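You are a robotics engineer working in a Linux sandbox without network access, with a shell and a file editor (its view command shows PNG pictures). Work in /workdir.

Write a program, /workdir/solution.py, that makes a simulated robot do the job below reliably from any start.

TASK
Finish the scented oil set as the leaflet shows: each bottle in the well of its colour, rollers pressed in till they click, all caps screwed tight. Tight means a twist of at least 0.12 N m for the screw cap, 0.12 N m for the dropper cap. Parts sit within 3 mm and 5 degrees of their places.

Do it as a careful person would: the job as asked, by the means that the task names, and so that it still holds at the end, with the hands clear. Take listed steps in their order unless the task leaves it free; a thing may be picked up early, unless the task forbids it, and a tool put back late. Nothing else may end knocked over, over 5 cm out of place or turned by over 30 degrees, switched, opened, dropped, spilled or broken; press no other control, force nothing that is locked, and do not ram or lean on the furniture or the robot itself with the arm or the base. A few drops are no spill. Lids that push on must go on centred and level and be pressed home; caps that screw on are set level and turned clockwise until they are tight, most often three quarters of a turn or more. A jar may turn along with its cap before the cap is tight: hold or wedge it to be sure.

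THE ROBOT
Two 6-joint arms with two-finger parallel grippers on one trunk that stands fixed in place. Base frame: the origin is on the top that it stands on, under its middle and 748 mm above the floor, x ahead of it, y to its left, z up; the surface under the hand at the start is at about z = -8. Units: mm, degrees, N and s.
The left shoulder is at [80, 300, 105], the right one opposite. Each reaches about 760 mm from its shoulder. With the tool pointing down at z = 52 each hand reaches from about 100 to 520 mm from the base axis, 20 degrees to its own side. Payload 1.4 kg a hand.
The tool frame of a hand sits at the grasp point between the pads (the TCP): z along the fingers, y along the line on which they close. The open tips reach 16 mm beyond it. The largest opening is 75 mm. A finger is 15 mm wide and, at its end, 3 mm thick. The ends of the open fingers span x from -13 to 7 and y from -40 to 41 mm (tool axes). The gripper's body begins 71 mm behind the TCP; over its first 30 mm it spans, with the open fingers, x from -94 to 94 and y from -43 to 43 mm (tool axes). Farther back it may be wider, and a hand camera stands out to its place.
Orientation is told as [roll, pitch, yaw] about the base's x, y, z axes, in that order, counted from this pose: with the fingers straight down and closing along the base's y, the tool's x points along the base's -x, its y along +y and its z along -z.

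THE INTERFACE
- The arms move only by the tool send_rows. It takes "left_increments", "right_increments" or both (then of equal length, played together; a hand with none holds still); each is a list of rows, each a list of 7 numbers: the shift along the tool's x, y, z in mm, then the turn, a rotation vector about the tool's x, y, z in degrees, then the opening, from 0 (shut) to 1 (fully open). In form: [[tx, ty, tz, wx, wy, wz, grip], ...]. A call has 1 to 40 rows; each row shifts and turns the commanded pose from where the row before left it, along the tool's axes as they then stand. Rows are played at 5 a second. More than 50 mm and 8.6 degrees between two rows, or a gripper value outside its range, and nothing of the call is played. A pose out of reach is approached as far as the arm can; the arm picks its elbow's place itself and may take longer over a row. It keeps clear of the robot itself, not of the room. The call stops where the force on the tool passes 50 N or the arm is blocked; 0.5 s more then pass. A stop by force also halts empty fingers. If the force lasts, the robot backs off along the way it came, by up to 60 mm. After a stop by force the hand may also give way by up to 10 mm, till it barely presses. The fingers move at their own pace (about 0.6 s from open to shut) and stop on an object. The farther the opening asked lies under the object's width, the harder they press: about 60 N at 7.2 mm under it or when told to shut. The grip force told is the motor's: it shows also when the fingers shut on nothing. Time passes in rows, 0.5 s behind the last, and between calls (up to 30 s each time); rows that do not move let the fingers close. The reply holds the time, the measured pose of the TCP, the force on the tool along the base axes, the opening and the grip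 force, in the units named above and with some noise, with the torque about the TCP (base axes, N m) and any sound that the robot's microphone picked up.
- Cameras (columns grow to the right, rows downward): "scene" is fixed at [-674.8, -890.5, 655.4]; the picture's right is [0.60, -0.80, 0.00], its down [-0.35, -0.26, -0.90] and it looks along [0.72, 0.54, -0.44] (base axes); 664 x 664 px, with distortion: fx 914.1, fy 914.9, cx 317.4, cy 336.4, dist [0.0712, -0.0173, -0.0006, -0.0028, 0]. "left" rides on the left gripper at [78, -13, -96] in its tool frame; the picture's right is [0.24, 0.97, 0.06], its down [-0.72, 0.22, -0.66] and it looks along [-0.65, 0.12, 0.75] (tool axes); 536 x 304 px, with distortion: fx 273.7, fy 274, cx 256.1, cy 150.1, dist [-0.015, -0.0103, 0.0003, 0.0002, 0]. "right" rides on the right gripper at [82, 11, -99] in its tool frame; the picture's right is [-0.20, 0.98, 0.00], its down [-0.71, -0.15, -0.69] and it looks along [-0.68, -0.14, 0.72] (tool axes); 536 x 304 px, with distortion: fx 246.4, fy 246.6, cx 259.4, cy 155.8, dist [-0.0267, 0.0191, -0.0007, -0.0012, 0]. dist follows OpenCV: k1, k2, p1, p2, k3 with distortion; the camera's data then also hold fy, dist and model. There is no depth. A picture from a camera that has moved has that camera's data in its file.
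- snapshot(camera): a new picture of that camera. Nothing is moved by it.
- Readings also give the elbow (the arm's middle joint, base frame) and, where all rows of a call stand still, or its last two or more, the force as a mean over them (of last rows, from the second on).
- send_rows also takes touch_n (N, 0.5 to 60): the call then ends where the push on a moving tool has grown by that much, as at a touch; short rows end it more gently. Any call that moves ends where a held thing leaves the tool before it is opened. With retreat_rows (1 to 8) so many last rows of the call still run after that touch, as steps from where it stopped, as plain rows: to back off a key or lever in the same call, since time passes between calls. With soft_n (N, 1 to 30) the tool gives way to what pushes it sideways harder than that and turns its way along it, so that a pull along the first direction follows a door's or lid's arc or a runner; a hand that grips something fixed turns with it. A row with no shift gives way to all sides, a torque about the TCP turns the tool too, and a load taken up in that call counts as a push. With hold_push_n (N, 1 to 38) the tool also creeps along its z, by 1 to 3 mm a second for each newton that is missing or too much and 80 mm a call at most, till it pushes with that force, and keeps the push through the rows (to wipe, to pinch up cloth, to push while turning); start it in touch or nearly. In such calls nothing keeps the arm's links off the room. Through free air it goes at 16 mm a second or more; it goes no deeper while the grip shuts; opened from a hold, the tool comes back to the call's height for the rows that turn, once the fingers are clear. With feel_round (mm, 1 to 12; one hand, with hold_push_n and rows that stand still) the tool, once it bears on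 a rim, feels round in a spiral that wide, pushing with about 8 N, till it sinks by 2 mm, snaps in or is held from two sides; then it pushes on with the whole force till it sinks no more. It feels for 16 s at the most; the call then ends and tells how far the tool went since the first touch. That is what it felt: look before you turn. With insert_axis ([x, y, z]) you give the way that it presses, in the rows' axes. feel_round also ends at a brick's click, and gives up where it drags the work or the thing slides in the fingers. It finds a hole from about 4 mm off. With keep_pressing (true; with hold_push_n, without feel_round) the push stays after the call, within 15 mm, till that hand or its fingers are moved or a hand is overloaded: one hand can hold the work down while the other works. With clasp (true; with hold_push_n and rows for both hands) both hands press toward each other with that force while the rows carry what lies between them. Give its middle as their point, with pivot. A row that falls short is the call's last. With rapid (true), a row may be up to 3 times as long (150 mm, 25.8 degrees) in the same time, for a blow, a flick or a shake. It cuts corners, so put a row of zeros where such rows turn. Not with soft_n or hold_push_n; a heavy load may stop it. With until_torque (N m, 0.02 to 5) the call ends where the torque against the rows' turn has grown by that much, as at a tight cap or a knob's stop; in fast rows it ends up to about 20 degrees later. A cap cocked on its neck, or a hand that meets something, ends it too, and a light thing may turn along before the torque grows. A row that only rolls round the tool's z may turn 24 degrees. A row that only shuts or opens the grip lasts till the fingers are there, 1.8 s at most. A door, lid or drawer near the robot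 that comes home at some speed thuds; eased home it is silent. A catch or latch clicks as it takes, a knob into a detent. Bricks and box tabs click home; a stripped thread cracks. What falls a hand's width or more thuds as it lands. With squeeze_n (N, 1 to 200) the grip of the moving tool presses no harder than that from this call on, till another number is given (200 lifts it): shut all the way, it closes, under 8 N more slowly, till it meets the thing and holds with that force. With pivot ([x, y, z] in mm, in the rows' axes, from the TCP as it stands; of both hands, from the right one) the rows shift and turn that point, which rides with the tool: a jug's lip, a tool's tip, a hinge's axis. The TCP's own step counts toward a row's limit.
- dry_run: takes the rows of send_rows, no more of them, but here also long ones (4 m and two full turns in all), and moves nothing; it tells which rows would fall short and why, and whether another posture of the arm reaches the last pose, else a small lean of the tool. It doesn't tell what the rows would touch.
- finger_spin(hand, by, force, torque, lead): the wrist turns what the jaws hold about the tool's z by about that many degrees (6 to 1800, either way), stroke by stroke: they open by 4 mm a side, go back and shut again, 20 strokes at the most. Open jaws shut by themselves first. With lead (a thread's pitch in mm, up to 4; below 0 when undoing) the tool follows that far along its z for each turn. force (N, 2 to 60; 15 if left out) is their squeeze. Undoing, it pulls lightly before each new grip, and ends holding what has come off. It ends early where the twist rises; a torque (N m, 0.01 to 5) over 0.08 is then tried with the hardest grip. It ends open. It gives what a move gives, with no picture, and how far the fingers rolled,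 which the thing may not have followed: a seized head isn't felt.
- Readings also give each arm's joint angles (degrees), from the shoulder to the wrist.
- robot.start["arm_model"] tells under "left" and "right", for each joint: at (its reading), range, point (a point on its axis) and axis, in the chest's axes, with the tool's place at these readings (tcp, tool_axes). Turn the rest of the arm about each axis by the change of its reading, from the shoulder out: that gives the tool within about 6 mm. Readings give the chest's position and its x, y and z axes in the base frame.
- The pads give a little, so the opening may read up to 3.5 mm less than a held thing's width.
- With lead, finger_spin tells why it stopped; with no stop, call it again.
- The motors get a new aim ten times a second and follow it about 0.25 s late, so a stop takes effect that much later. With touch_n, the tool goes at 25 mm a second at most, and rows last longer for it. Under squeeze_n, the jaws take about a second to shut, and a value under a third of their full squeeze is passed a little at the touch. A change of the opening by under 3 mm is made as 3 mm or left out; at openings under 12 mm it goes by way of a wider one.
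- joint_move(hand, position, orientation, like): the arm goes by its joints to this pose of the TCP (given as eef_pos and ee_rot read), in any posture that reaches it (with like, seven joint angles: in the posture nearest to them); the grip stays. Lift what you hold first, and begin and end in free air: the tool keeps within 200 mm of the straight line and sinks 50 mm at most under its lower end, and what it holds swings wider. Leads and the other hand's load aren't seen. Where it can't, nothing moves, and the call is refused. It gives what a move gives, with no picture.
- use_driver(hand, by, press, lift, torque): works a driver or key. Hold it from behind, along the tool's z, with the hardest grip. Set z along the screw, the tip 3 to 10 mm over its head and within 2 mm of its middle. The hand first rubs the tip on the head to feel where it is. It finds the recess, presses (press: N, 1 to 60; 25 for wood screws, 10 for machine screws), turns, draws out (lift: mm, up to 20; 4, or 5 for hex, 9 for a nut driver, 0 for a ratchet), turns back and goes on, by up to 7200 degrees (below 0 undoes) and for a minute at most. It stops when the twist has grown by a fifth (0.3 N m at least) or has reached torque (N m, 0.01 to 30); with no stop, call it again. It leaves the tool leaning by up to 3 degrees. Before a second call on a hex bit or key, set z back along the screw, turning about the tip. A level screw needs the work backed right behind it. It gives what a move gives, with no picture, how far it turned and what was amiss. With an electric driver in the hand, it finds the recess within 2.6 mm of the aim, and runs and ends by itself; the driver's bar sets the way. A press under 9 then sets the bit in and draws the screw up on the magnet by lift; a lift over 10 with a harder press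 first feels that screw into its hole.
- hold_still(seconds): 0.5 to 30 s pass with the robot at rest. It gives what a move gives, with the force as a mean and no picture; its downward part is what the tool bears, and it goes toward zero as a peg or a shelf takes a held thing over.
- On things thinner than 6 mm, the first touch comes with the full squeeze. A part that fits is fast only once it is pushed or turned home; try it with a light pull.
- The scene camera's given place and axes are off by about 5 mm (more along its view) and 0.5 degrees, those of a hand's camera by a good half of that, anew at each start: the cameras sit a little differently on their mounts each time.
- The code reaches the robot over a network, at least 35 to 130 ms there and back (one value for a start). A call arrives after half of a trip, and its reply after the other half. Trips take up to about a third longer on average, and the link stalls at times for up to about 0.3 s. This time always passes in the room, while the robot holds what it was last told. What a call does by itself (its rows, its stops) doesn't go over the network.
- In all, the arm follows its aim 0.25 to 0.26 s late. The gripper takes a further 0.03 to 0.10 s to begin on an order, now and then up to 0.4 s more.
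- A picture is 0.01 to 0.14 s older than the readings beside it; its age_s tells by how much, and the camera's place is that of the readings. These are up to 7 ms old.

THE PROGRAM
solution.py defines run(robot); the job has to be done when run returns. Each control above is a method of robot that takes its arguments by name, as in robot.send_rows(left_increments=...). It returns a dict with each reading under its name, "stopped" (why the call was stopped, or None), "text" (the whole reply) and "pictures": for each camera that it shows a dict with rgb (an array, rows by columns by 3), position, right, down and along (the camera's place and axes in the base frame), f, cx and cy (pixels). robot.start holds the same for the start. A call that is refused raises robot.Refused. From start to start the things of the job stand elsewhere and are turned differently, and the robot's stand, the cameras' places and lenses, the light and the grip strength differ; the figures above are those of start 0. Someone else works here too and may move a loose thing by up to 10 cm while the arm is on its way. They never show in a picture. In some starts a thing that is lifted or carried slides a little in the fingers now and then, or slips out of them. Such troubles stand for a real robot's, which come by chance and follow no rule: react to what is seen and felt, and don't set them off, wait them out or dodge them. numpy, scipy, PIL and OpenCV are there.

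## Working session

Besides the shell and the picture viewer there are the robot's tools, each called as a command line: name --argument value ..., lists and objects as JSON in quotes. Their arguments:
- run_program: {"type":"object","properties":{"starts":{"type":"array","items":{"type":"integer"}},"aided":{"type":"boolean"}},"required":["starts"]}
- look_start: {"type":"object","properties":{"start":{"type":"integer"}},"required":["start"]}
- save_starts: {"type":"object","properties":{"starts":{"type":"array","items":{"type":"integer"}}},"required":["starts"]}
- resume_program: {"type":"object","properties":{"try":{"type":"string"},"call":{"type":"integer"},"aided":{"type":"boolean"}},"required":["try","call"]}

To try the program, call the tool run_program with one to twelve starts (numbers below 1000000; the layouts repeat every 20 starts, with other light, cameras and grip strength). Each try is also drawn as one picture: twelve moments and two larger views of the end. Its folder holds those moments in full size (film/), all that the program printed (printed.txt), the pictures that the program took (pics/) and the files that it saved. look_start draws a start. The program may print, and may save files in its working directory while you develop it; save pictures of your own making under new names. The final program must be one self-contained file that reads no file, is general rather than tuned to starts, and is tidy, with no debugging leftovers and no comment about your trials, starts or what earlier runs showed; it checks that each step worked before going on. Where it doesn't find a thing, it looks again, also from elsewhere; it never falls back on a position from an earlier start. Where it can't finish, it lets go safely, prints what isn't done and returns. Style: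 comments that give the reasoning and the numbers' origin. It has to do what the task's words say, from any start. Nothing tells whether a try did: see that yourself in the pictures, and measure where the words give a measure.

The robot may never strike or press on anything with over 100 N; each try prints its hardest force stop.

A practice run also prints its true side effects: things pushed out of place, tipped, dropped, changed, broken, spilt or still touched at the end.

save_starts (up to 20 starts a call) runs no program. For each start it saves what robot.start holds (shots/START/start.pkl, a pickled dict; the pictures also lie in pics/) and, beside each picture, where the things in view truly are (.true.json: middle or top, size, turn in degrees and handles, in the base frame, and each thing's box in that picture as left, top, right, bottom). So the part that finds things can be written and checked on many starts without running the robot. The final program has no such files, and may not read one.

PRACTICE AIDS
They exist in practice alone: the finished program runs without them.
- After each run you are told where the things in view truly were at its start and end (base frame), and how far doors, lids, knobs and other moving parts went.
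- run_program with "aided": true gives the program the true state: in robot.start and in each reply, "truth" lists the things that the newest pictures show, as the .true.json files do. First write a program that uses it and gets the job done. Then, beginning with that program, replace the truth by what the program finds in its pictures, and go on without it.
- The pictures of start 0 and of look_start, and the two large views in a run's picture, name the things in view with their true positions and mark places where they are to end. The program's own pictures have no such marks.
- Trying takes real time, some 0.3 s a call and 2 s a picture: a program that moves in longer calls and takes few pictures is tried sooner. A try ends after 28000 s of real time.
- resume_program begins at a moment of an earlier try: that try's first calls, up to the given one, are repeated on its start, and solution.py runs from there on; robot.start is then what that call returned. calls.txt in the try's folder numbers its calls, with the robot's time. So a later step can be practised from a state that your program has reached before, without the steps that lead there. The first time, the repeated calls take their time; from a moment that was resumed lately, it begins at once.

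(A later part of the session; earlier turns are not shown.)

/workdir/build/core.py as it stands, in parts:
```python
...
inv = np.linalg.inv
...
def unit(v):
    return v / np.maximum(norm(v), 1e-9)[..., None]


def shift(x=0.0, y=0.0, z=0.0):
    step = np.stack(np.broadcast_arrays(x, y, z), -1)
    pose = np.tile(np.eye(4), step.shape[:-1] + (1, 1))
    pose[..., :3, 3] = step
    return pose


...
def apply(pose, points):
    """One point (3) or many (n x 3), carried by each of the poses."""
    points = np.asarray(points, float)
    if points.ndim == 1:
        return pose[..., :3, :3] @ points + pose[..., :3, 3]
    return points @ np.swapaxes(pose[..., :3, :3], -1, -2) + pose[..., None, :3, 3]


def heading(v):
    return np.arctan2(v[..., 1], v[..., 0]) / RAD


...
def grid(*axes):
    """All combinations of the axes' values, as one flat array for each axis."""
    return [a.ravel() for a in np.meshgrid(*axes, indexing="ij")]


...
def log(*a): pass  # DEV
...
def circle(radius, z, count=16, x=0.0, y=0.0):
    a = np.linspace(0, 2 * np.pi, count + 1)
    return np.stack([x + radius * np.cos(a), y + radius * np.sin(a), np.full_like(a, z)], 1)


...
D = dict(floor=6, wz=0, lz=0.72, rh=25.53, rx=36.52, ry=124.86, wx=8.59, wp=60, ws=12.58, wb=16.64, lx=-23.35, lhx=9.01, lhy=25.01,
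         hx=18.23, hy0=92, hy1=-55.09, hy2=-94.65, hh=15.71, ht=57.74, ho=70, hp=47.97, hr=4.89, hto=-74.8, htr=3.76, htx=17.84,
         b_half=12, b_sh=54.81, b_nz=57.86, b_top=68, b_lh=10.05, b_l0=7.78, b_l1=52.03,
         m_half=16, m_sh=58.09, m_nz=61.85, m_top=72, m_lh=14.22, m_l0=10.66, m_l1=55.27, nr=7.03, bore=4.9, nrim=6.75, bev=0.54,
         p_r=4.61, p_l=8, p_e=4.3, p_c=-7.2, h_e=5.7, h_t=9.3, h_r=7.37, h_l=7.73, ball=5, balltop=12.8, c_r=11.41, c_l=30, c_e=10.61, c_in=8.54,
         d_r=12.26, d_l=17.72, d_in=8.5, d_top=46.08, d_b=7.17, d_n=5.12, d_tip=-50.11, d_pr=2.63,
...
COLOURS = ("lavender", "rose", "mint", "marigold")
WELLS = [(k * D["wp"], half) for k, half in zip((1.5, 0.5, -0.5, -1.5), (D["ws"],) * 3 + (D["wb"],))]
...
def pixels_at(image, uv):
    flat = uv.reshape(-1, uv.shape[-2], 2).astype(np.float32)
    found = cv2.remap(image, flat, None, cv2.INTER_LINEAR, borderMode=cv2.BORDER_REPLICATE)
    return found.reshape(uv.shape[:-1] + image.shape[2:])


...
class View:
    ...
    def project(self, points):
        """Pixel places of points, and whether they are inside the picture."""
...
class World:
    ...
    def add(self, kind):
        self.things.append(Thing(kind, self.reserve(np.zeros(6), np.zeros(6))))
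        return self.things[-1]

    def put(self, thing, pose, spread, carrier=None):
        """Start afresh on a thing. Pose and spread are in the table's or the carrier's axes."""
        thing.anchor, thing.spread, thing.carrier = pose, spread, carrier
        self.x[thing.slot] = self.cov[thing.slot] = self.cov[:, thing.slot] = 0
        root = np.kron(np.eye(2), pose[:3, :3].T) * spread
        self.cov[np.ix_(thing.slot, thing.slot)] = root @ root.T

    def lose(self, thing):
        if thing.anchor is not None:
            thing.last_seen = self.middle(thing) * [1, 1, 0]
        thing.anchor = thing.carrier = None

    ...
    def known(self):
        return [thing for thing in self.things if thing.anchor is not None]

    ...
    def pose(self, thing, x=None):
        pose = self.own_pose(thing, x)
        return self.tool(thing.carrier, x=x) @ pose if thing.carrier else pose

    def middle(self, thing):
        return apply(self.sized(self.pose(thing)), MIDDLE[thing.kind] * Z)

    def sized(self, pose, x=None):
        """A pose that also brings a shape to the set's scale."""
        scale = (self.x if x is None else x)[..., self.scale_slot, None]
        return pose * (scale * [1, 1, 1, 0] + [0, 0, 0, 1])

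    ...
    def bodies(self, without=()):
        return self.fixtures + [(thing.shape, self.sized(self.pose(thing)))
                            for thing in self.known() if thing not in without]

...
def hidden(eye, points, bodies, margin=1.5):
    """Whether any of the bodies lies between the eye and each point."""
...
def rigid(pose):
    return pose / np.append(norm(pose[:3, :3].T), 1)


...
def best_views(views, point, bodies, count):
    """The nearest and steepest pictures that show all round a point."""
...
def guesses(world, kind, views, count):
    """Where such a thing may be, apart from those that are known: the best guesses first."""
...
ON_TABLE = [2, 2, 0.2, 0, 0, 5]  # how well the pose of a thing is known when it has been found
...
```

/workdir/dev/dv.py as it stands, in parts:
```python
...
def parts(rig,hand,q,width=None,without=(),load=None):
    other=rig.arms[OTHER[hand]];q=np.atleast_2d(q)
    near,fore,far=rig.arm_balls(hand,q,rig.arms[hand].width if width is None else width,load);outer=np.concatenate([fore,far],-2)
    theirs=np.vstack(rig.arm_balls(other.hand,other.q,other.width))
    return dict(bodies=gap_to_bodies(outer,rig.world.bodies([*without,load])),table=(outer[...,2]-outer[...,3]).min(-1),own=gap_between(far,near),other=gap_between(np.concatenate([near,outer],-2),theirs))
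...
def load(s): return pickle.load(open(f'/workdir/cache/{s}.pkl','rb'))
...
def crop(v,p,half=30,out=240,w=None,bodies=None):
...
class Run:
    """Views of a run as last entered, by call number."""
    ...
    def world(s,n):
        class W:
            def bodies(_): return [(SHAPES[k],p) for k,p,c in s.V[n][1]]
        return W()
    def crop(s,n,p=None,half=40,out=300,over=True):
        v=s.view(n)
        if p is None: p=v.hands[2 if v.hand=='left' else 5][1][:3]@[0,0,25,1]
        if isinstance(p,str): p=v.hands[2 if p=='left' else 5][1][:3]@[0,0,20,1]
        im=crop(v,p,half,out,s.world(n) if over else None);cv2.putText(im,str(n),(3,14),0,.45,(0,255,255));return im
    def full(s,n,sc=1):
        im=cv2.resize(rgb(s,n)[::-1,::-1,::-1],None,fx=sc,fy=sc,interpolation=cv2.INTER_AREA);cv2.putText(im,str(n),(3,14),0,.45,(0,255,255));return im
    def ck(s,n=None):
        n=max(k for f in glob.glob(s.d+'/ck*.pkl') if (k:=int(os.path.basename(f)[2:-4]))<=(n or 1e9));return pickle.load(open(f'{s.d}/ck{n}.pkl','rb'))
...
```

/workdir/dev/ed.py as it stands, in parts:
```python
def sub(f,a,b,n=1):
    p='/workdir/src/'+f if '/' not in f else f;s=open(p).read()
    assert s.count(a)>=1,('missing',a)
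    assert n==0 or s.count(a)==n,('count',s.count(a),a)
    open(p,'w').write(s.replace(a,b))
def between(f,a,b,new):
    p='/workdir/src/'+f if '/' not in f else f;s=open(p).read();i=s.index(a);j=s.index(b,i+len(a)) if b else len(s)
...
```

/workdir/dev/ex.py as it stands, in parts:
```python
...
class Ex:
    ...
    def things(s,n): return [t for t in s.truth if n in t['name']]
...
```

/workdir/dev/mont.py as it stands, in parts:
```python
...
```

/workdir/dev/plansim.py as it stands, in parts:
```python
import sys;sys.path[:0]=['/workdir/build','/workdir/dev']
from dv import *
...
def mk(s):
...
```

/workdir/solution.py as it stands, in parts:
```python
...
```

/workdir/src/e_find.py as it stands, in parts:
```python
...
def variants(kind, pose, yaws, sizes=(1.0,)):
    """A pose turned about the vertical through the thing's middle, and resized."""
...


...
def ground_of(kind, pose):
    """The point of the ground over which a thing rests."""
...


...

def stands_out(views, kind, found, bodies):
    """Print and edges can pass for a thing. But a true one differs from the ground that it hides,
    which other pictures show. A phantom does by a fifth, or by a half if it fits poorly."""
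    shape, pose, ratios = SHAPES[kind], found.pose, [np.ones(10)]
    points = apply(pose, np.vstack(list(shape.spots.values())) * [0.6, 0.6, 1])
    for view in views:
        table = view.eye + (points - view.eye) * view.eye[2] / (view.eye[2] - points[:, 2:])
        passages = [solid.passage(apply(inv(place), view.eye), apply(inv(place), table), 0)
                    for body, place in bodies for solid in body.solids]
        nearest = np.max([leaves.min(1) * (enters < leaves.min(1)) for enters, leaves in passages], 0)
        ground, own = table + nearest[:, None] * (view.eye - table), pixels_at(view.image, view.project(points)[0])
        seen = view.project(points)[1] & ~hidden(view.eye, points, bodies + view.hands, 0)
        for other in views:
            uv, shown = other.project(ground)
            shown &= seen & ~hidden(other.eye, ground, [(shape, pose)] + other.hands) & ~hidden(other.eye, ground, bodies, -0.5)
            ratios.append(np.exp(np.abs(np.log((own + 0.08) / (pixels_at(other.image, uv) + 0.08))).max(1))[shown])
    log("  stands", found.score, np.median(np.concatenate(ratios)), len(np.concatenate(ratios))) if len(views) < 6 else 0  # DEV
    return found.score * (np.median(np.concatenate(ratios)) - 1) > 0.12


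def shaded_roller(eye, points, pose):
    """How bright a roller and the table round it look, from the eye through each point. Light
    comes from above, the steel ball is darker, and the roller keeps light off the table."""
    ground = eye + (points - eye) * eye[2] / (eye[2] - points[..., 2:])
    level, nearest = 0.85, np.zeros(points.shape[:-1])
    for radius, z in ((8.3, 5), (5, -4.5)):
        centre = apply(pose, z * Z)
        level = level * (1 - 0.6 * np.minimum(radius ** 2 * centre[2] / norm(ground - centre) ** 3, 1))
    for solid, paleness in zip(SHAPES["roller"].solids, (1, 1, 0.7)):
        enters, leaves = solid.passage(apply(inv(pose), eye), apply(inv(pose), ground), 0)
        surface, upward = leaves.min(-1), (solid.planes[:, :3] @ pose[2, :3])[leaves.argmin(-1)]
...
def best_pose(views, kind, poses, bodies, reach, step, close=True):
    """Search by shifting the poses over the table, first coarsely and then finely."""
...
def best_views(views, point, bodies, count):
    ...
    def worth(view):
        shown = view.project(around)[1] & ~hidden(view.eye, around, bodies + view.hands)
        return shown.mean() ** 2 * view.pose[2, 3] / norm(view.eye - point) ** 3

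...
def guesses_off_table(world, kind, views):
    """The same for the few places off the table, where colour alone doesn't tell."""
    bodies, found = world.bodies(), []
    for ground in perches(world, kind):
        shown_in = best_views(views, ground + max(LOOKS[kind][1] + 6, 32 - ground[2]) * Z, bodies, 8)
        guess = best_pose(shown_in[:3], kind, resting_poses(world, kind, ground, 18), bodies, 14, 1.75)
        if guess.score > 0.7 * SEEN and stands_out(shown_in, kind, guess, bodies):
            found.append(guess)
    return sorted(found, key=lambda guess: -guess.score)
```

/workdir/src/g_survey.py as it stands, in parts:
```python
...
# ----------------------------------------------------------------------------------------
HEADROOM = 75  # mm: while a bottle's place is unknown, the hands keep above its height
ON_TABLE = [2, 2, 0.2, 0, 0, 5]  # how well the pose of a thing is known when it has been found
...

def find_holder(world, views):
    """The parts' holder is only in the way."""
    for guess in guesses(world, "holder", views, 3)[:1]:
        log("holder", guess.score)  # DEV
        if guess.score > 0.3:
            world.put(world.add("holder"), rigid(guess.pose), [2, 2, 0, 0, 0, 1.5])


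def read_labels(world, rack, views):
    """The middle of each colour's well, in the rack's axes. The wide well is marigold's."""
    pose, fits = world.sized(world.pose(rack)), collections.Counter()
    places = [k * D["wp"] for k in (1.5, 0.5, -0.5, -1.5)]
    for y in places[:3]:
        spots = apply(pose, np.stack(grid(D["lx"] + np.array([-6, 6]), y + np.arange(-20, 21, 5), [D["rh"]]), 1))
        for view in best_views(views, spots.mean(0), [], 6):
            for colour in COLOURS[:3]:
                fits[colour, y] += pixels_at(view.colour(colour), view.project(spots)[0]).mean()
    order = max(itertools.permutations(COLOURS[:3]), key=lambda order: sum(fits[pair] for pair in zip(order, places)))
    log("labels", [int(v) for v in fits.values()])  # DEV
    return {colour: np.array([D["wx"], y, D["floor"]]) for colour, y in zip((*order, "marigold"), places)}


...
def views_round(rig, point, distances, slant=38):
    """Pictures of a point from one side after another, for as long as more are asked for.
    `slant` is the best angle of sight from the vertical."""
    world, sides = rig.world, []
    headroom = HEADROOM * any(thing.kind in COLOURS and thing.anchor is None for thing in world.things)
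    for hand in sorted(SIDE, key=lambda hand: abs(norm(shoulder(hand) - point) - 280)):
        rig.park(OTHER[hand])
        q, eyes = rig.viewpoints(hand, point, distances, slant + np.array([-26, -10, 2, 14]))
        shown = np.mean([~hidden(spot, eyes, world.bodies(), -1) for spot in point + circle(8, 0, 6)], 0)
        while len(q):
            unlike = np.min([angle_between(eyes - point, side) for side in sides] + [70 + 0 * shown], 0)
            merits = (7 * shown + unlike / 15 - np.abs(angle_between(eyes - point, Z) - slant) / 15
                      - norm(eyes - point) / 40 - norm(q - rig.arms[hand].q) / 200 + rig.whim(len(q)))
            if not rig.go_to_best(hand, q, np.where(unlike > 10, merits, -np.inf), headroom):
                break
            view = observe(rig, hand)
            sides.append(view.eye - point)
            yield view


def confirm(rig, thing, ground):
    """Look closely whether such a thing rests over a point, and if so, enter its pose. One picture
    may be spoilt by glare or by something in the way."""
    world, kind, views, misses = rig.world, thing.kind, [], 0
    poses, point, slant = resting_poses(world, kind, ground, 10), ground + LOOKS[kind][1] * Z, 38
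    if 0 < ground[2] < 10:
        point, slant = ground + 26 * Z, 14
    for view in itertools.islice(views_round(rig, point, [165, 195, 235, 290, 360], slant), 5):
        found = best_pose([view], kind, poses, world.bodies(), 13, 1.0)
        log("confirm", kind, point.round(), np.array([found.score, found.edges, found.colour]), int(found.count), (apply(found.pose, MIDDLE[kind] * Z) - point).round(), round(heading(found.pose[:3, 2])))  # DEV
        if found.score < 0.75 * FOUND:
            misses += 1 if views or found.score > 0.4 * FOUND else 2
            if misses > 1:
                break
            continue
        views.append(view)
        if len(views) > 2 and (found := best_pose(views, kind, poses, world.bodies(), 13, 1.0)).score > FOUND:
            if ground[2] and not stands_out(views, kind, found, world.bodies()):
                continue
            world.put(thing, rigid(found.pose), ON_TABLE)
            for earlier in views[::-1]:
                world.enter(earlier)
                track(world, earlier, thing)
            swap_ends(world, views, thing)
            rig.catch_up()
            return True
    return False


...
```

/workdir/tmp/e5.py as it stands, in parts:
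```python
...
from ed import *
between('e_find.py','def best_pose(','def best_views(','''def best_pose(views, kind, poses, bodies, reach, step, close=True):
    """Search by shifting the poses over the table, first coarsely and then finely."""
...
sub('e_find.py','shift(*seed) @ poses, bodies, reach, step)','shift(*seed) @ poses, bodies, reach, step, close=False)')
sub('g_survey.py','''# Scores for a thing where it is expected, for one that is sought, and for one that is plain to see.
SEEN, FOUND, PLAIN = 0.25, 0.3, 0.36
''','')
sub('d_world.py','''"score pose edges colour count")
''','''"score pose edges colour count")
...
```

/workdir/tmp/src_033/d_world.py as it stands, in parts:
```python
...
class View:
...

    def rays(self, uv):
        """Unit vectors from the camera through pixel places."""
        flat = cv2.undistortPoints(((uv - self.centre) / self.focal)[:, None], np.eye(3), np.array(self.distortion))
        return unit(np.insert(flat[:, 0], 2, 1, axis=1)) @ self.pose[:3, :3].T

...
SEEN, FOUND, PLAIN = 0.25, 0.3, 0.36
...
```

```bash
cd /workdir && cat > tmp/e.py <<'E'
import sys;sys.path[:0]=['/workdir/dev']
from ed import *
sub('e_find.py','''def stands_out(views''','''def shows_pale(views, mouth, half):
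    """Whether something pale lies in a well. The brightest tenth of an empty well has at most 0.7
    of the brightness of the wood round it; with a roller in it, 1.2."""
    across = np.arange(2.5 - half, half - 2.4)
    inside, wood = apply(mouth, np.stack(grid(across, across, [0]), 1)), apply(mouth, circle(1.42 * half + 2, 0))
    shown_in = [view for view in views if view.project(wood)[1].all() and not hidden(view.eye, wood, view.hands).any()]
    shares = [pixels_at(view.image, view.project(inside)[0]) / np.median(pixels_at(view.image, view.project(wood)[0]), 0)
              for view in sorted(shown_in, key=lambda view: -unit(view.eye - mouth[:3, 3])[2])[:6]]
    log("  pale", np.array([np.percentile(share.max(1), 90) for share in shares]))  # DEV
    return sum(np.percentile(share.max(1), 90) > 0.85 for share in shares) > len(shares) / 3


def stands_out(views''')
sub('e_find.py','''    log("  stands", found.score, np.median(np.concatenate(ratios)), len(np.concatenate(ratios))) if len(views) < 6 else 0  # DEV
    return found.score * (np.median(np.concatenate(ratios)) - 1) > 0.12
''','''    return found.score * (np.median(np.concatenate(ratios)) - 1) > 0.12


def is_real(world, views, kind, found):
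    """Check what has been found off the table, where many edges fit by chance."""
    rack = world.sized(world.pose(next(thing for thing in world.known() if thing.kind == "rack")))
    for y, half in WELLS:
        mouth = rack @ shift(D["wx"], y, D["rh"])
        foot = apply(inv(mouth), ground_of(kind, found.pose))
        if np.abs(foot[:2]).max() < half + 8 and foot[2] < -10 and shows_pale(views, mouth, half):
            return True
    return stands_out(views, kind, found, world.bodies())
''')
sub('e_find.py','stands_out(shown_in, kind, guess, bodies)','is_real(world, shown_in, kind, guess)')
sub('g_survey.py','stands_out(views, kind, found, world.bodies())','is_real(world, views, kind, found)')
E
python3 tmp/e.py && ./build.sh && cat > tmp/w4.py <<'E'
import sys;sys.path[:0]=['/workdir/dev']
from plansim import *
R=Run('034_start32');job=R.ck(320);w=job.world
V=[R.view(n) for n in sorted(R.V) if n<=304]
core.log=lambda *a:print(*a)
G=guesses_off_table(w,'roller',V);print([(round(g.score,2),ground_of('roller',g.pose).round()) for g in G])
cv2.imwrite('tmp/a.png',np.hstack([R.crop(n,p,45,250,False) for n,p in((175,(-11,-370,8)),(185,(-83,-370,8)),(195,(49,-498,8)),(306,(297,192,16)))]))
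E
python3 tmp/w4.py
```

```text
  pale [1.09 1.17 1.27 0.95 1.19 0.78]
[(np.float64(0.36), array([  67., -378.,   15.])), (np.float64(0.36), array([298., 192.,   6.]))]
```

View /workdir/tmp/a.png

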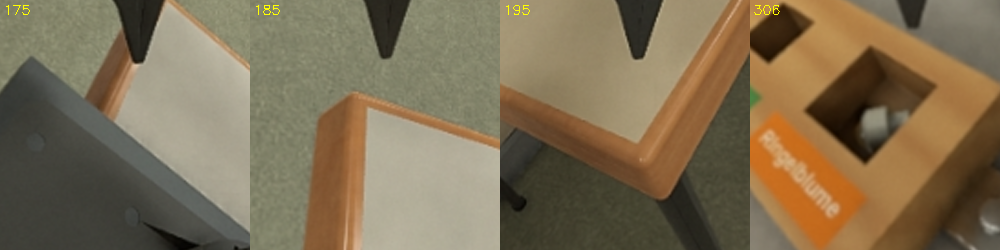

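```bash
cd /workdir && dev/use && grep -n "^UNTIL\|^CK" solution.py
```

```text
3:CK=None
4:UNTIL=None
```

run_program --starts '[32,35,37,38,39,21]' --aided true

```text
start 32: the program ran to its end; ended at 1268 s after 766 calls; force stops 0; side effects: scent marigold is still touched; picture: runs/035_start32/film.png
truly, at the start (base frame, mm): lavender oil bottle middle [429.0, 569.0, 31.0], turned -168.0 degrees; rose oil bottle middle [366.0, 604.0, 31.0], turned -21.0 degrees; mint oil bottle middle [428.0, 250.0, 31.0], turned 161.0 degrees; marigold oil bottle middle [331.0, 444.0, 33.0], turned 168.0 degrees; roller insert middle [80.0, -21.0, 3.0], turned 115.0 degrees; screw cap middle [301.0, 16.0, 7.0], turned 171.0 degrees; screw cap middle [271.0, -174.0, 7.0], turned -144.0 degrees; roller insert middle [289.0, 198.0, 9.0], turned 51.0 degrees; screw cap middle [383.0, 197.0, 7.0], turned 138.0 degrees; dropper cap middle [286.0, 85.0, 8.0], turned 128.0 degrees; lavender jar middle [638.0, -215.0, 64.0], turned -123.0 degrees; mint jar middle [619.0, -106.0, 65.0], turned -81.0 degrees; rose petal jar middle [701.0, -579.0, 64.0], turned -78.0 degrees
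truly, at the end (base frame, mm): lavender oil bottle middle [282.0, 394.0, 38.0], turned -177.0 degrees; rose oil bottle middle [366.0, 604.0, 31.0], turned -21.0 degrees; mint oil bottle middle [288.0, 267.0, 38.0], turned -178.0 degrees; marigold oil bottle middle [294.0, 202.0, 127.0], turned 92.0 degrees; roller insert middle [80.0, -21.0, 3.0], turned 115.0 degrees; screw cap middle [301.0, 16.0, 7.0], turned 171.0 degrees; roller insert middle [382.0, -33.0, 3.0], turned -20.0 degrees; screw cap middle [271.0, -174.0, 7.0], turned -144.0 degrees; roller insert middle [286.0, 195.0, 9.0], turned 51.0 degrees; screw cap middle [383.0, 197.0, 7.0], turned 138.0 degrees; dropper cap middle [286.0, 85.0, 8.0], turned 128.0 degrees; leaflet middle [609.0, 373.0, 131.0], turned -86.0 degrees; copper helmet middle [282.0, -788.0, 25.0], turned -87.0 degrees; copper column middle [397.0, -772.0, 28.0], turned -87.0 degrees
cut
{'bottle': ['rose', 'marigold'], 'roller': ['lavender', 'rose', 'mint'], 'cap': ['lavender', 'rose', 'mint'], 'dropper': ['marigold']} 1116

start 35: the program ran to its end; ended at 2142 s after 1369 calls; force stops 0; side effects: none; picture: runs/035_start35/film.png
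truly, at the start (base frame, mm): lavender oil bottle middle [149.0, 155.0, 25.0], turned -148.0 degrees; rose oil bottle middle [359.0, 175.0, 25.0], turned -146.0 degrees; marigold oil bottle middle [81.0, 138.0, 27.0], turned -155.0 degrees; roller insert middle [230.0, -328.0, 0.0], turned 32.0 degrees; screw cap middle [355.0, -231.0, 4.0], turned -47.0 degrees; roller insert middle [512.0, -325.0, 0.0], turned 58.0 degrees; screw cap middle [382.0, -86.0, 4.0], turned 48.0 degrees; roller insert middle [226.0, -233.0, 0.0], turned 104.0 degrees; screw cap middle [362.0, -350.0, 4.0], turned -134.0 degrees; dropper cap middle [217.0, -122.0, 5.0], turned -49.0 degrees; leaflet middle [587.0, 123.0, 122.0], turned -76.0 degrees; mint jar middle [705.0, -320.0, 72.0], turned -109.0 degrees; camomile jar middle [554.0, 578.0, 72.0], turned -118.0 degrees; lavender jar middle [751.0, -488.0, 59.0], turned -118.0 degrees
truly, at the end (base frame, mm): lavender oil bottle middle [298.0, 84.0, 31.0], turned -169.0 degrees; rose oil bottle middle [308.0, 29.0, 31.0], turned -171.0 degrees; mint oil bottle middle [319.0, -26.0, 31.0], turned -82.0 degrees; marigold oil bottle middle [330.0, -81.0, 33.0], turned -81.0 degrees; screw cap middle [298.0, 84.0, 66.0], turned -101.0 degrees; screw cap middle [308.0, 29.0, 66.0], turned -171.0 degrees; screw cap middle [319.0, -26.0, 66.0], turned -127.0 degrees; dropper cap middle [330.0, -81.0, 54.0], turned -49.0 degrees; camomile jar middle [554.0, 578.0, 72.0], turned -118.0 degrees
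{} 1577

start 37: the program ran to its end; ended at 310 s after 181 calls; force stops 0; side effects: none; picture: runs/035_start37/film.png
truly, at the start (base frame, mm): lavender oil bottle middle [444.0, -73.0, 26.0], turned -75.0 degrees; rose oil bottle middle [99.0, 140.0, 26.0], turned 45.0 degrees; mint oil bottle middle [193.0, -11.0, 26.0], turned 94.0 degrees; marigold oil bottle middle [124.0, 47.0, 28.0], turned -140.0 degrees; screw cap middle [200.0, 149.0, 2.0], turned 137.0 degrees; roller insert middle [137.0, -107.0, -2.0], turned 21.0 degrees; screw cap middle [285.0, -197.0, 2.0], turned -173.0 degrees; roller insert middle [321.0, -435.0, -2.0], turned 10.0 degrees; screw cap middle [389.0, -188.0, 2.0], turned 117.0 degrees; dropper cap middle [299.0, -478.0, 3.0], turned 1.0 degrees; mint jar middle [576.0, -442.0, 62.0], turned -106.0 degrees; leaflet middle [634.0, 54.0, 119.0], turned -89.0 degrees; lavender jar middle [622.0, -605.0, 51.0], turned -70.0 degrees; camomile jar middle [755.0, 491.0, 62.0], turned -94.0 degrees
truly, at the end (base frame, mm): lavender oil bottle middle [444.0, -73.0, 26.0], turned -75.0 degrees; rose oil bottle middle [99.0, 140.0, 26.0], turned 45.0 degrees; mint oil bottle middle [193.0, -11.0, 26.0], turned 94.0 degrees; marigold oil bottle middle [124.0, 47.0, 28.0], turned -140.0 degrees; roller insert middle [398.0, -37.0, -2.0], turned 76.0 degrees; screw cap middle [200.0, 149.0, 2.0], turned 137.0 degrees; roller insert middle [137.0, -107.0, -2.0], turned 21.0 degrees; screw cap middle [285.0, -197.0, 2.0], turned -173.0 degrees; roller insert middle [321.0, -435.0, -2.0], turned 10.0 degrees; screw cap middle [389.0, -188.0, 2.0], turned 117.0 degrees; dropper cap middle [299.0, -478.0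, 3.0], turned 1.0 degrees; mint jar middle [576.0, -442.0, 62.0], turned -106.0 degrees; lavender jar middle [622.0, -605.0, 51.0], turned -70.0 degrees
the right hand has met something
{'bottle': ['lavender', 'rose', 'mint', 'marigold'], 'roller': ['lavender', 'rose', 'mint'], 'cap': ['lavender', 'rose', 'mint'], 'dropper': ['marigold']} 223

start 38: the program ran to its end; ended at 2412 s after 1490 calls; force stops 0; side effects: none; picture: runs/035_start38/film.png
truly, at the start (base frame, mm): lavender oil bottle middle [375.0, 255.0, 32.0], turned -158.0 degrees; rose oil bottle middle [437.0, 406.0, 32.0], turned 129.0 degrees; mint oil bottle middle [268.0, 321.0, 32.0], turned 51.0 degrees; marigold oil bottle middle [378.0, 95.0, 34.0], turned 86.0 degrees; roller insert middle [438.0, 180.0, 3.0], turned 102.0 degrees; screw cap middle [189.0, -262.0, 7.0], turned -16.0 degrees; roller insert middle [375.0, 212.0, 3.0], turned -110.0 degrees; screw cap middle [202.0, -62.0, 7.0], turned -67.0 degrees; roller insert middle [17.0, -139.0, 3.0], turned 49.0 degrees; screw cap middle [190.0, 70.0, 7.0], turned 79.0 degrees; dropper cap middle [382.0, 18.0, 9.0], turned -36.0 degrees; mint jar middle [601.0, -281.0, 69.0], turned -117.0 degrees; leaflet middle [573.0, 123.0, 125.0], turned -98.0 degrees; lavender jar middle [598.0, -420.0, 57.0], turned -106.0 degrees
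truly, at the end (base frame, mm): lavender oil bottle middle [309.0, 248.0, 38.0], turned -101.0 degrees; rose oil bottle middle [299.0, 184.0, 38.0], turned 169.0 degrees; mint oil bottle middle [289.0, 120.0, 38.0], turned 79.0 degrees; marigold oil bottle middle [279.0, 56.0, 40.0], turned 80.0 degrees; screw cap middle [289.0, 120.0, 79.0], turned 144.0 degrees; screw cap middle [309.0, 248.0, 79.0], turned 130.0 degrees; screw cap middle [299.0, 184.0, 79.0], turned 83.0 degrees; dropper cap middle [279.0, 56.0, 65.0], turned 94.0 degrees; lavender jar middle [598.0, -420.0, 57.0], turned -106.0 degrees; mint jar middle [601.0, -281.0, 69.0], turned -117.0 degrees
{} 1803

start 39: the program ran to its end; ended at 2234 s after 1434 calls; force stops 0; side effects: none; picture: runs/035_start39/film.png
truly, at the start (base frame, mm): lavender oil bottle middle [224.0, 239.0, 28.0], turned 138.0 degrees; rose oil bottle middle [239.0, 402.0, 28.0], turned 62.0 degrees; mint oil bottle middle [351.0, 150.0, 28.0], turned -55.0 degrees; marigold oil bottle middle [226.0, 315.0, 30.0], turned 72.0 degrees; roller insert middle [367.0, 72.0, 0.0], turned 35.0 degrees; screw cap middle [296.0, -210.0, 4.0], turned -101.0 degrees; roller insert middle [208.0, -302.0, 0.0], turned -87.0 degrees; screw cap middle [159.0, -58.0, 4.0], turned 54.0 degrees; roller insert middle [296.0, -381.0, 0.0], turned -147.0 degrees; screw cap middle [205.0, -112.0, 4.0], turned -11.0 degrees; dropper cap middle [416.0, 0.0, 5.0], turned -103.0 degrees; leaflet middle [552.0, 199.0, 115.0], turned -68.0 degrees; camomile jar middle [499.0, 584.0, 66.0], turned -104.0 degrees; mint jar middle [747.0, -303.0, 66.0], turned -44.0 degrees; lavender jar middle [768.0, -493.0,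 53.0], turned -72.0 degrees
truly, at the end (base frame, mm): lavender oil bottle middle [267.0, 104.0, 34.0], turned 100.0 degrees; rose oil bottle middle [281.0, 42.0, 34.0], turned 13.0 degrees; mint oil bottle middle [295.0, -20.0, 34.0], turned 11.0 degrees; marigold oil bottle middle [310.0, -81.0, 36.0], turned -79.0 degrees; screw cap middle [267.0, 104.0, 74.0], turned -8.0 degrees; screw cap middle [295.0, -20.0, 74.0], turned 91.0 degrees; screw cap middle [281.0, 42.0, 74.0], turned 171.0 degrees; dropper cap middle [310.0, -81.0, 60.0], turned -164.0 degrees; camomile jar middle [499.0, 584.0, 66.0], turned -104.0 degrees; leaflet middle [552.0, 199.0, 115.0], turned -68.0 degrees
{} 1665

start 21: the program ran to its end; ended at 2535 s after 1629 calls; force stops 0; side effects: none; picture: runs/035_start21/film.png
truly, at the start (base frame, mm): lavender oil bottle middle [395.0, 20.0, 26.0], turned -30.0 degrees; rose oil bottle middle [107.0, 36.0, 26.0], turned -64.0 degrees; mint oil bottle middle [203.0, 186.0, 26.0], turned 46.0 degrees; marigold oil bottle middle [219.0, 346.0, 28.0], turned 151.0 degrees; roller insert middle [298.0, -158.0, -1.0], turned 56.0 degrees; screw cap middle [25.0, -171.0, 3.0], turned -101.0 degrees; screw cap middle [270.0, -230.0, 3.0], turned -120.0 degrees; roller insert middle [380.0, -268.0, 0.0], turned -133.0 degrees; screw cap middle [403.0, -79.0, 3.0], turned 57.0 degrees; dropper cap middle [204.0, -115.0, 4.0], turned -150.0 degrees; mint jar middle [650.0, -415.0, 62.0], turned -107.0 degrees; leaflet middle [581.0, -50.0, 133.0], turned -98.0 degrees; camomile jar middle [681.0, 474.0, 62.0], turned -30.0 degrees; lavender jar middle [676.0, -553.0, 54.0], turned -94.0 degrees
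truly, at the end (base frame, mm): lavender oil bottle middle [319.0, 106.0, 32.0], turned -3.0 degrees; rose oil bottle middle [316.0, 44.0, 32.0], turned -5.0 degrees; mint oil bottle middle [314.0, -17.0, 32.0], turned 176.0 degrees; marigold oil bottle middle [311.0, -78.0, 34.0], turned 87.0 degrees; screw cap middle [316.0, 44.0, 71.0], turned -56.0 degrees; screw cap middle [319.0, 106.0, 71.0], turned 1.0 degrees; screw cap middle [314.0, -17.0, 71.0], turned -51.0 degrees; dropper cap middle [311.0, -78.0, 57.0], turned -80.0 degrees
{} 1903
```

```bash
cd /workdir && dev/sb 035; grep -E "pale|dig|feel" runs/035_start32/log.txt | cut -c1-100 | head; awk '$1>=296 && $1<=345' runs/035_start32/log.txt | grep -E "confirm|plan|CHECK" | sed 's/  */ /g' | cut -c1-120 | head -20; echo; tail -8 runs/035_start37/log.txt | sed 's/  */ /g' | cut -c1-150; dev/cl 035_start37 right 176 181 | cut -c1-250
```

```text
035_start21 412:rol>min r58 m11 taps17 h-0.6 539:!left stopped: stopped in 1236:!no free way right
035_start32 363:!marigold doesn't go in taps22 584:!marigold doesn't go in taps1 614:!marigold doesn't go in 762:!marigold doesn't go in
035_start35
035_start37 
035_start38 475:!right stopped: right hand 491:!right stopped: right hand 626:!right stopped: right hand
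035_start39 448:!roller isn't where
288   pale [0.51 0.41 0.46 0.48 0.49]
288   pale [1.14 1.13 0.9  1.09 1.19 1.17]
296   pale []
298   pale []
300   pale []
296 confirm roller [296. 189. 32.] [0.37 0.41 0.78] 155 [ 1. 1. -18.] 140
298 confirm roller [296. 189. 32.] [0.36 0.43 0.74] 137 [ 2. 0. -13.] 160
300 confirm roller [296. 189. 32.] [0.43 0.45 0.91] 123 [ 2. 2. -18.] 140
302 confirm roller [295. 188. 35.] [0.2 0.32 0.41] 135 [-5. -9. 0.] 146
304 confirm roller [295. 188. 35.] [0.26 0.32 0.63] 112 [-1. 10. 0.] -66
306 confirm roller [295. 188. 35.] [0.25 0.27 0.88] 120 [12. 1. 5.] 0
308 confirm roller [295. 188. 35.] [0.24 0.32 0.54] 132 [-4. -2. 0.] -30
310 confirm roller [295. 188. 35.] [0.24 0.35 0.49] 107 [-8. 5. 0.] -46
312 CHECKPOINT JOB bottle real 431 cpu 108
312 plan marigold [351. 433. 32.] 13.65 left lean 0 slack 11 w 34 7.31 7.26 4 marigold

174 confirm dropper [ 296. -481. 12.] [0.6 0.62 0.92] 121 [0. 0. 1.] 0
176 confirm dropper [ 296. -481. 12.] [0.48 0.52 0.87] 133 [0. 1. 1.] 0
176 track right dropper [0.47 0.51 0.86] 133 0 [-0.02 0.69 0.14 0.59 0. -0. ]
176 track right dropper [0.6 0.62 0.93] 121 2 [-0. -0.31 0.02 -0.2 0. 0. ]
176 track right dropper [0.51 0.55 0.87] 145 5 [ 0. -0.04 0.45 -0.07 -0. 0. ]
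178 confirm roller [ 303. -438. 8.] [0.66 0.39 0.95] 135 [ 1. 0. -0.] -170
180 confirm roller [ 303. -438. 8.] [0.5 0.38 0.97] 144 [ 2. 1. -0.] -166
181 CHECKPOINT END real 223 cpu 42
177 send 4 0.0 [326.0 -468.8 45.7] [13.2 -12.7 30.4] 0.0 44.0 [2.5 -2.6 0.3] [-0.01 0.08 0.0]  
179 send 15 0.0 [346.7 -411.9 37.1] [40.1 20.0 123.8] 0.0 44.1 [3.5 0.3 5.0] [0.13 0.15 -0.14]  
181 send 14 0.0 [295.5 -403.0 61.0] [-41.2 31.6 31.2] 0.0 43.8 [-6.0 5.7 21.7] [1.42 -0.22 0.74]  
```

```bash
cd /workdir && grep -h "STOP" runs/035_start38/log.txt | cut -c1-260; grep -B4 "SETBACK no free" runs/035_start21/log.txt | cut -c1-120; grep holder runs/035_start37/log.txt; cat > tmp/x.py <<'E'
import sys;sys.path[:0]=['/workdir/dev']
from dv import *
R=Run('035_start37');job=R.ck();w=job.world;rig=job.rig
for t in w.known(): print(t.kind,w.middle(t).round(),round(heading(w.pose(t)[:3,0])),end='; ')
print();print(parts(rig,'right',np.array([rig.arms['right'].q]+rig.trails['right'][-3:])),np.array([rig.arms['right'].q]+rig.trails['right'][-3:]))
a=cv2.imread(sorted(glob.glob(R.d+'/film/*'))[-1]);print(sorted(glob.glob(R.d+'/film/*'))[-3:],a.shape)
cv2.imwrite('tmp/a.png',np.hstack([R.full(178),R.full(180)]))
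E
python3 tmp/x.py
```

```text
475 STOP ["right hand out of reach, approached as far as the arm can: row 4 (row 4: the arm would meet the robot's body; short by 2.0 mm and 0.0 degrees)"]
480 STOP ["right hand out of reach, approached as far as the arm can: row 1 (row 1: the arm would meet the robot's body; short by 27.0 mm and 6.0 degrees)"]
491 STOP ["right hand out of reach, approached as far as the arm can: row 14 (row 14: the arm would meet the robot's body; short by 16.0 mm and 4.0 degrees)"]
626 STOP ["right hand out of reach, approached as far as the arm can: row 16 (row 16: the arm would meet the robot's body; short by 18.0 mm and 0.0 degrees)"]
1236 measure cap mint -4.46
1236 CHECKPOINT JOB cap real 1424 cpu 161
1236 plan cap [  23. -172.   12.] 2.09 right lean 80 slack 7 w 23 2.99 6.37 16 [176. 123.]
1236 PRINT Setback: no free way for the right arm
1236 SETBACK no free way for the right arm
118 holder 0.29
rack [288. -13.   0.] -7; lavender [435. -78.  32.] 14; rose [ 93. 139.  32.] 45; mint [184. -12.  32.] 4; marigold [117.  46.  32.] 40; cap [ 273. -201.   12.] 6; cap [ 377. -193.   12.] -64; cap [194. 147.  12.] -44; dropper [ 297. -481.   13.] 0; 
{'bodies': array([40.  , 40.  , 38.68, 40.  ]), 'table': array([34.86, 47.6 , 21.71, 18.02]), 'own': array([ 55.3 , 144.45, 123.34,  67.19]), 'other': array([441.86, 471.07, 465.36, 444.8 ])} [[   9.38   12.71  126.23   51.77  139.29  -29.04]
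 [ -15.14   23.83   97.45   77.95   96.27  -85.37]
 [   3.88   30.67  105.9    75.03  119.47 -103.68]
 [   8.21   15.31  126.4    40.04  137.71  -26.97]]
['/workdir/runs/035_start37/film/09_217s.png', '/workdir/runs/035_start37/film/10_270s.png', '/workdir/runs/035_start37/film/11_310s.png'] (400, 640, 3)
```

View /workdir/runs/035_start37/film.png

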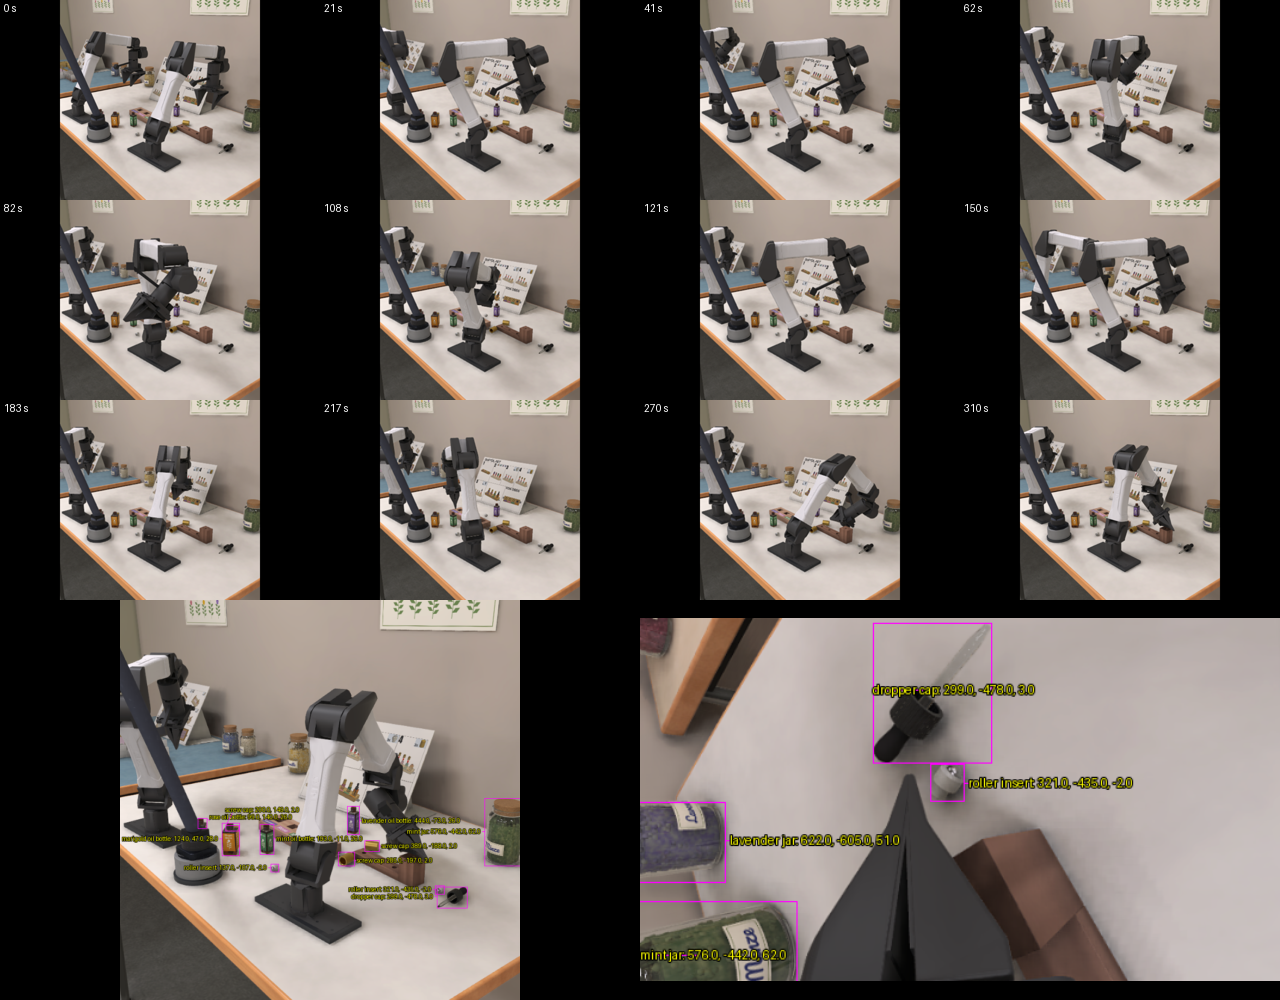

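```bash
cd /workdir && grep -h "holder" runs/03[0-5]*/log.txt | awk '{printf "%s ",$3}'; echo; cat > tmp/x.py <<'E'
import sys;sys.path[:0]=['/workdir/dev']
from dv import *
def show(s,w,V):
    G=guesses(w,'holder',V,3);rk=inv(w.sized(w.pose(w.things[0])))
    print(s,*[f'{g.score:.2f}(e{g.edges:.2f},c{g.colour:.2f}){(rk@g.pose)[:2,3].astype(int)}{heading((rk@g.pose)[:3,0]):.0f}' for g in G[:1]],[round(float(g.score),2) for g in G[1:]],end='; ')
    return G
R=Run('035_start37');job=R.ck();w=job.world
for t in w.things[1:]: w.lose(t)
V=[R.view(n) for n in sorted(R.V) if 18<n<=118];G=show(37,w,V)
w.put(w.add('holder'),rigid(G[0].pose),ON_TABLE);p=G[0].pose[:3,3]+16*Z
cv2.imwrite('tmp/a.png',np.hstack([crop(v,p,130,300,w) for v in best_views(V,p+8*Z,[],4)]))
for s in range(20):
    c=load(s);show(s,c['w'],c['views']+c['close'])
E
python3 tmp/x.py
```

```text
0.6 0.64 0.59 0.64 0.7 0.64 0.61 0.61 0.53 0.44 0.65 0.4 0.66 0.38 0.64 0.39 0.58 0.29 0.32 0.57 
37 0.24(e0.29,c0.71)[  55 -301]1 []; Traceback (most recent call last):
  File "/workdir/tmp/x.py", line 13, in <module>
    c=load(s);show(s,c['w'],c['views']+c['close'])
              ~~~~^^^^^^^^^^^^^^^^^^^^^^^^^^^^^^^^
  File "/workdir/tmp/x.py", line 4, in show
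    G=guesses(w,'holder',V,3);rk=inv(w.sized(w.pose(w.things[0])))
  File "/workdir/build/core.py", line 1292, in guesses
    vacant = (room_at(MAP + height * Z, bodies) > 3) & (world.table > -2.3 * height)  # a tall thing smears the map
                                                        ^^^^^^^^^^^
AttributeError: 'World' object has no attribute 'table'
```

View /workdir/tmp/a.png

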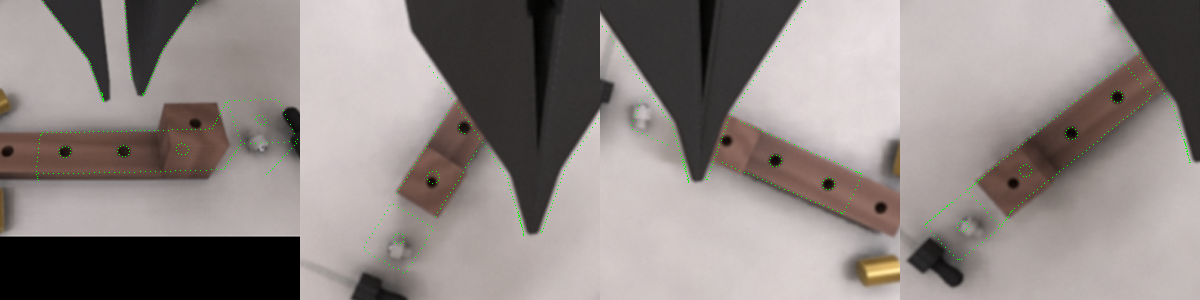

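```bash
cd /workdir && cat > tmp/e.py <<'E'
import sys;sys.path[:0]=['/workdir/dev']
from ed import *
between('g_survey.py','def find_holder','def read_labels','''def find_holder(world, views):
    """The parts' holder is only in the way. It is long and its holes repeat, so the search starts
    again from where it has led."""
    found = []
    for guess in guesses(world, "holder", views, 4):
        for _ in range(2):
            shown_in = best_views(views, guess.pose[:3, 3] + 22 * Z, world.bodies(), 7)
            guess = best_pose(shown_in, "holder", variants("holder", guess.pose, np.arange(-6, 7, 2)), world.bodies(), 70, 2)
        found.append(guess)
    log("holder", *[guess.score for guess in found])  # DEV
    if found and (best := max(found, key=lambda guess: guess.score)).score > FOUND:
        world.put(world.add("holder"), rigid(best.pose), [2, 2, 0, 0, 0, 1.5])


''')
sub('e_find.py','''    across = np.arange(2.5 - half, half - 2.4)
    inside, wood = apply(mouth, np.stack(grid(across, across, [0]), 1)), apply(mouth, circle(1.42 * half + 2, 0))
    shown_in = [view for view in views if view.project(wood)[1].all() and not hidden(view.eye, wood, view.hands).any()]
    shares = [pixels_at(view.image, view.project(inside)[0]) / np.median(pixels_at(view.image, view.project(wood)[0]), 0)
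              for view in sorted(shown_in, key=lambda view: -unit(view.eye - mouth[:3, 3])[2])[:6]]
    log("  pale", np.array([np.percentile(share.max(1), 90) for share in shares]))  # DEV
    return sum(np.percentile(share.max(1), 90) > 0.85 for share in shares) > len(shares) / 3
''','''    across, votes = np.arange(2.5 - half, half - 2.4), []
    patches = apply(mouth, np.stack(grid(across, across, [0]), 1)), apply(mouth, circle(1.42 * half + 2, 0))
    for view in sorted(views, key=lambda view: -unit(view.eye - mouth[:3, 3])[2])[:6]:
        inside, wood = (pixels_at(view.image, view.project(patch)[0])[view.shows(patch)] for patch in patches)
        if len(inside) > 0.7 * len(patches[0]) and len(wood) > 6:
            votes.append(np.percentile((inside / np.median(wood, 0)).max(1), 90))
    log("  pale", np.array(votes))  # DEV
    return np.sum(np.greater(votes, 0.85)) > len(votes) / 3
''')
sub('d_world.py','''    def rays(self, uv):''','''    def shows(self, points, bodies=(), margin=1.5):
        return self.project(points)[1] & ~hidden(self.eye, points, [*bodies, *self.hands], margin)

    def rays(self, uv):''')
sub('e_find.py','''        seen = view.project(points)[1] & ~hidden(view.eye, points, bodies + view.hands, 0)
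        for other in views:
            uv, shown = other.project(ground)
            shown &= seen & ~hidden(other.eye, ground, [(shape, pose)] + other.hands) & ~hidden(other.eye, ground, bodies, -0.5)
            ratios.append(np.exp(np.abs(np.log((own + 0.08) / (pixels_at(other.image, uv) + 0.08))).max(1))[shown])
''','''        seen = view.shows(points, bodies, 0)
        for other in views:
            both = seen & other.shows(ground, [(shape, pose)]) & other.shows(ground, bodies, -0.5)
            ratio = (own + 0.08) / (pixels_at(other.image, other.project(ground)[0]) + 0.08)
            ratios.append(np.maximum(ratio, 1 / ratio).max(1)[both])
''')
sub('e_find.py','''        shown = view.project(around)[1] & ~hidden(view.eye, around, bodies + view.hands)
        return shown.mean() ** 2''','''        return view.shows(around, bodies).mean() ** 2''')
sub('g_survey.py','''    headroom = HEADROOM * any(thing.kind in COLOURS and thing.anchor is None for thing in world.things)
''','''    headroom = HEADROOM * (not {*COLOURS, "holder"} <= {thing.kind for thing in world.known()})
''')
sub('g_survey.py',"# mm: while a bottle's place is unknown, the hands keep above its height","# mm: while a tall thing's place is unknown, the hands keep above its height")
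E
python3 tmp/e.py; ./build.sh; cat > tmp/x.py <<'E'
import sys;sys.path[:0]=['/workdir/dev']
from plansim import *
L=[];core.log=lambda *a:L.append(np.round(a[1:],2))
def show(s,w,V):
    for t in w.things[1:]: w.lose(t)
    t0=time.time();find_holder(w,V);P=inv(w.sized(w.pose(w.things[0])))@w.pose(w.known()[-1])
    print(s,L[-1],P[:2,3].astype(int),round(heading(P[:3,0])),f'{time.time()-t0:.0f}s',end='; ',flush=True)
if sys.argv[1]=='0':
  for r in ('035_start37','035_start38','035_start32','033_start34'):
    R=Run(r);show(r,R.ck().world,[R.view(n) for n in sorted(R.V) if 18<n<=118])
for s in range(int(sys.argv[1]),20,2):
    c=load(s);show(s,mk(s).world,c['views']+c['close'])
E
python3 tmp/x.py 0 & python3 tmp/x.py 1; wait
```

```text
035_start37 [0.59 0.48] [  55 -254] 0 5s; 1 [0.58 0.58 0.2 ] [  57 -263] 1 6s; 035_start38 [0.46 0.43] [  55 -251] 0 5s; 3 [0.54 0.54] [  60 -278] -1 5s; 035_start32 [0.47 0.47 0.18] [  54 -251] -1 5s; 5 [0.7  0.67] [  57 -263] 0 5s; 033_start34 [0.59 0.61] [  54 -252] 0 5s; 7 [0.6  0.6  0.07] [  61 -286] 0 5s; 9 [0.66 0.66 0.14] [  55 -256] 0 5s; 0 [0.56 0.56] [  60 -276] 0 5s; 11 [0.63 0.62] [  60 -275] 0 5s; 2 [0.61 0.61 0.22 0.08] [  59 -271] 1 6s; 13 [0.63 0.63] [  54 -250] -1 5s; 4 [0.56 0.57] [  57 -264] -1 5s; 15 [0.57 0.57] [  62 -289] -1 5s; 6 [0.59 0.59 0.14 0.  ] [  57 -264] 0 6s; 17 [0.57 0.58] [  55 -254] 1 5s; 8 [0.55 0.55] [  63 -288] -1 5s; 19 [0.59 0.59 0.16] [  55 -254] 1 5s; 10 [0.59 0.59] [  61 -285] 1 4s; 12 [0.54 0.55 0.15] [  54 -253] 0 5s; 14 [0.61 0.61] [  53 -252] 1 4s; 16 [0.59 0.59] [  61 -282] 1 4s; 18 [0.6  0.55 0.12] [  53 -250] 0 5s; 
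```

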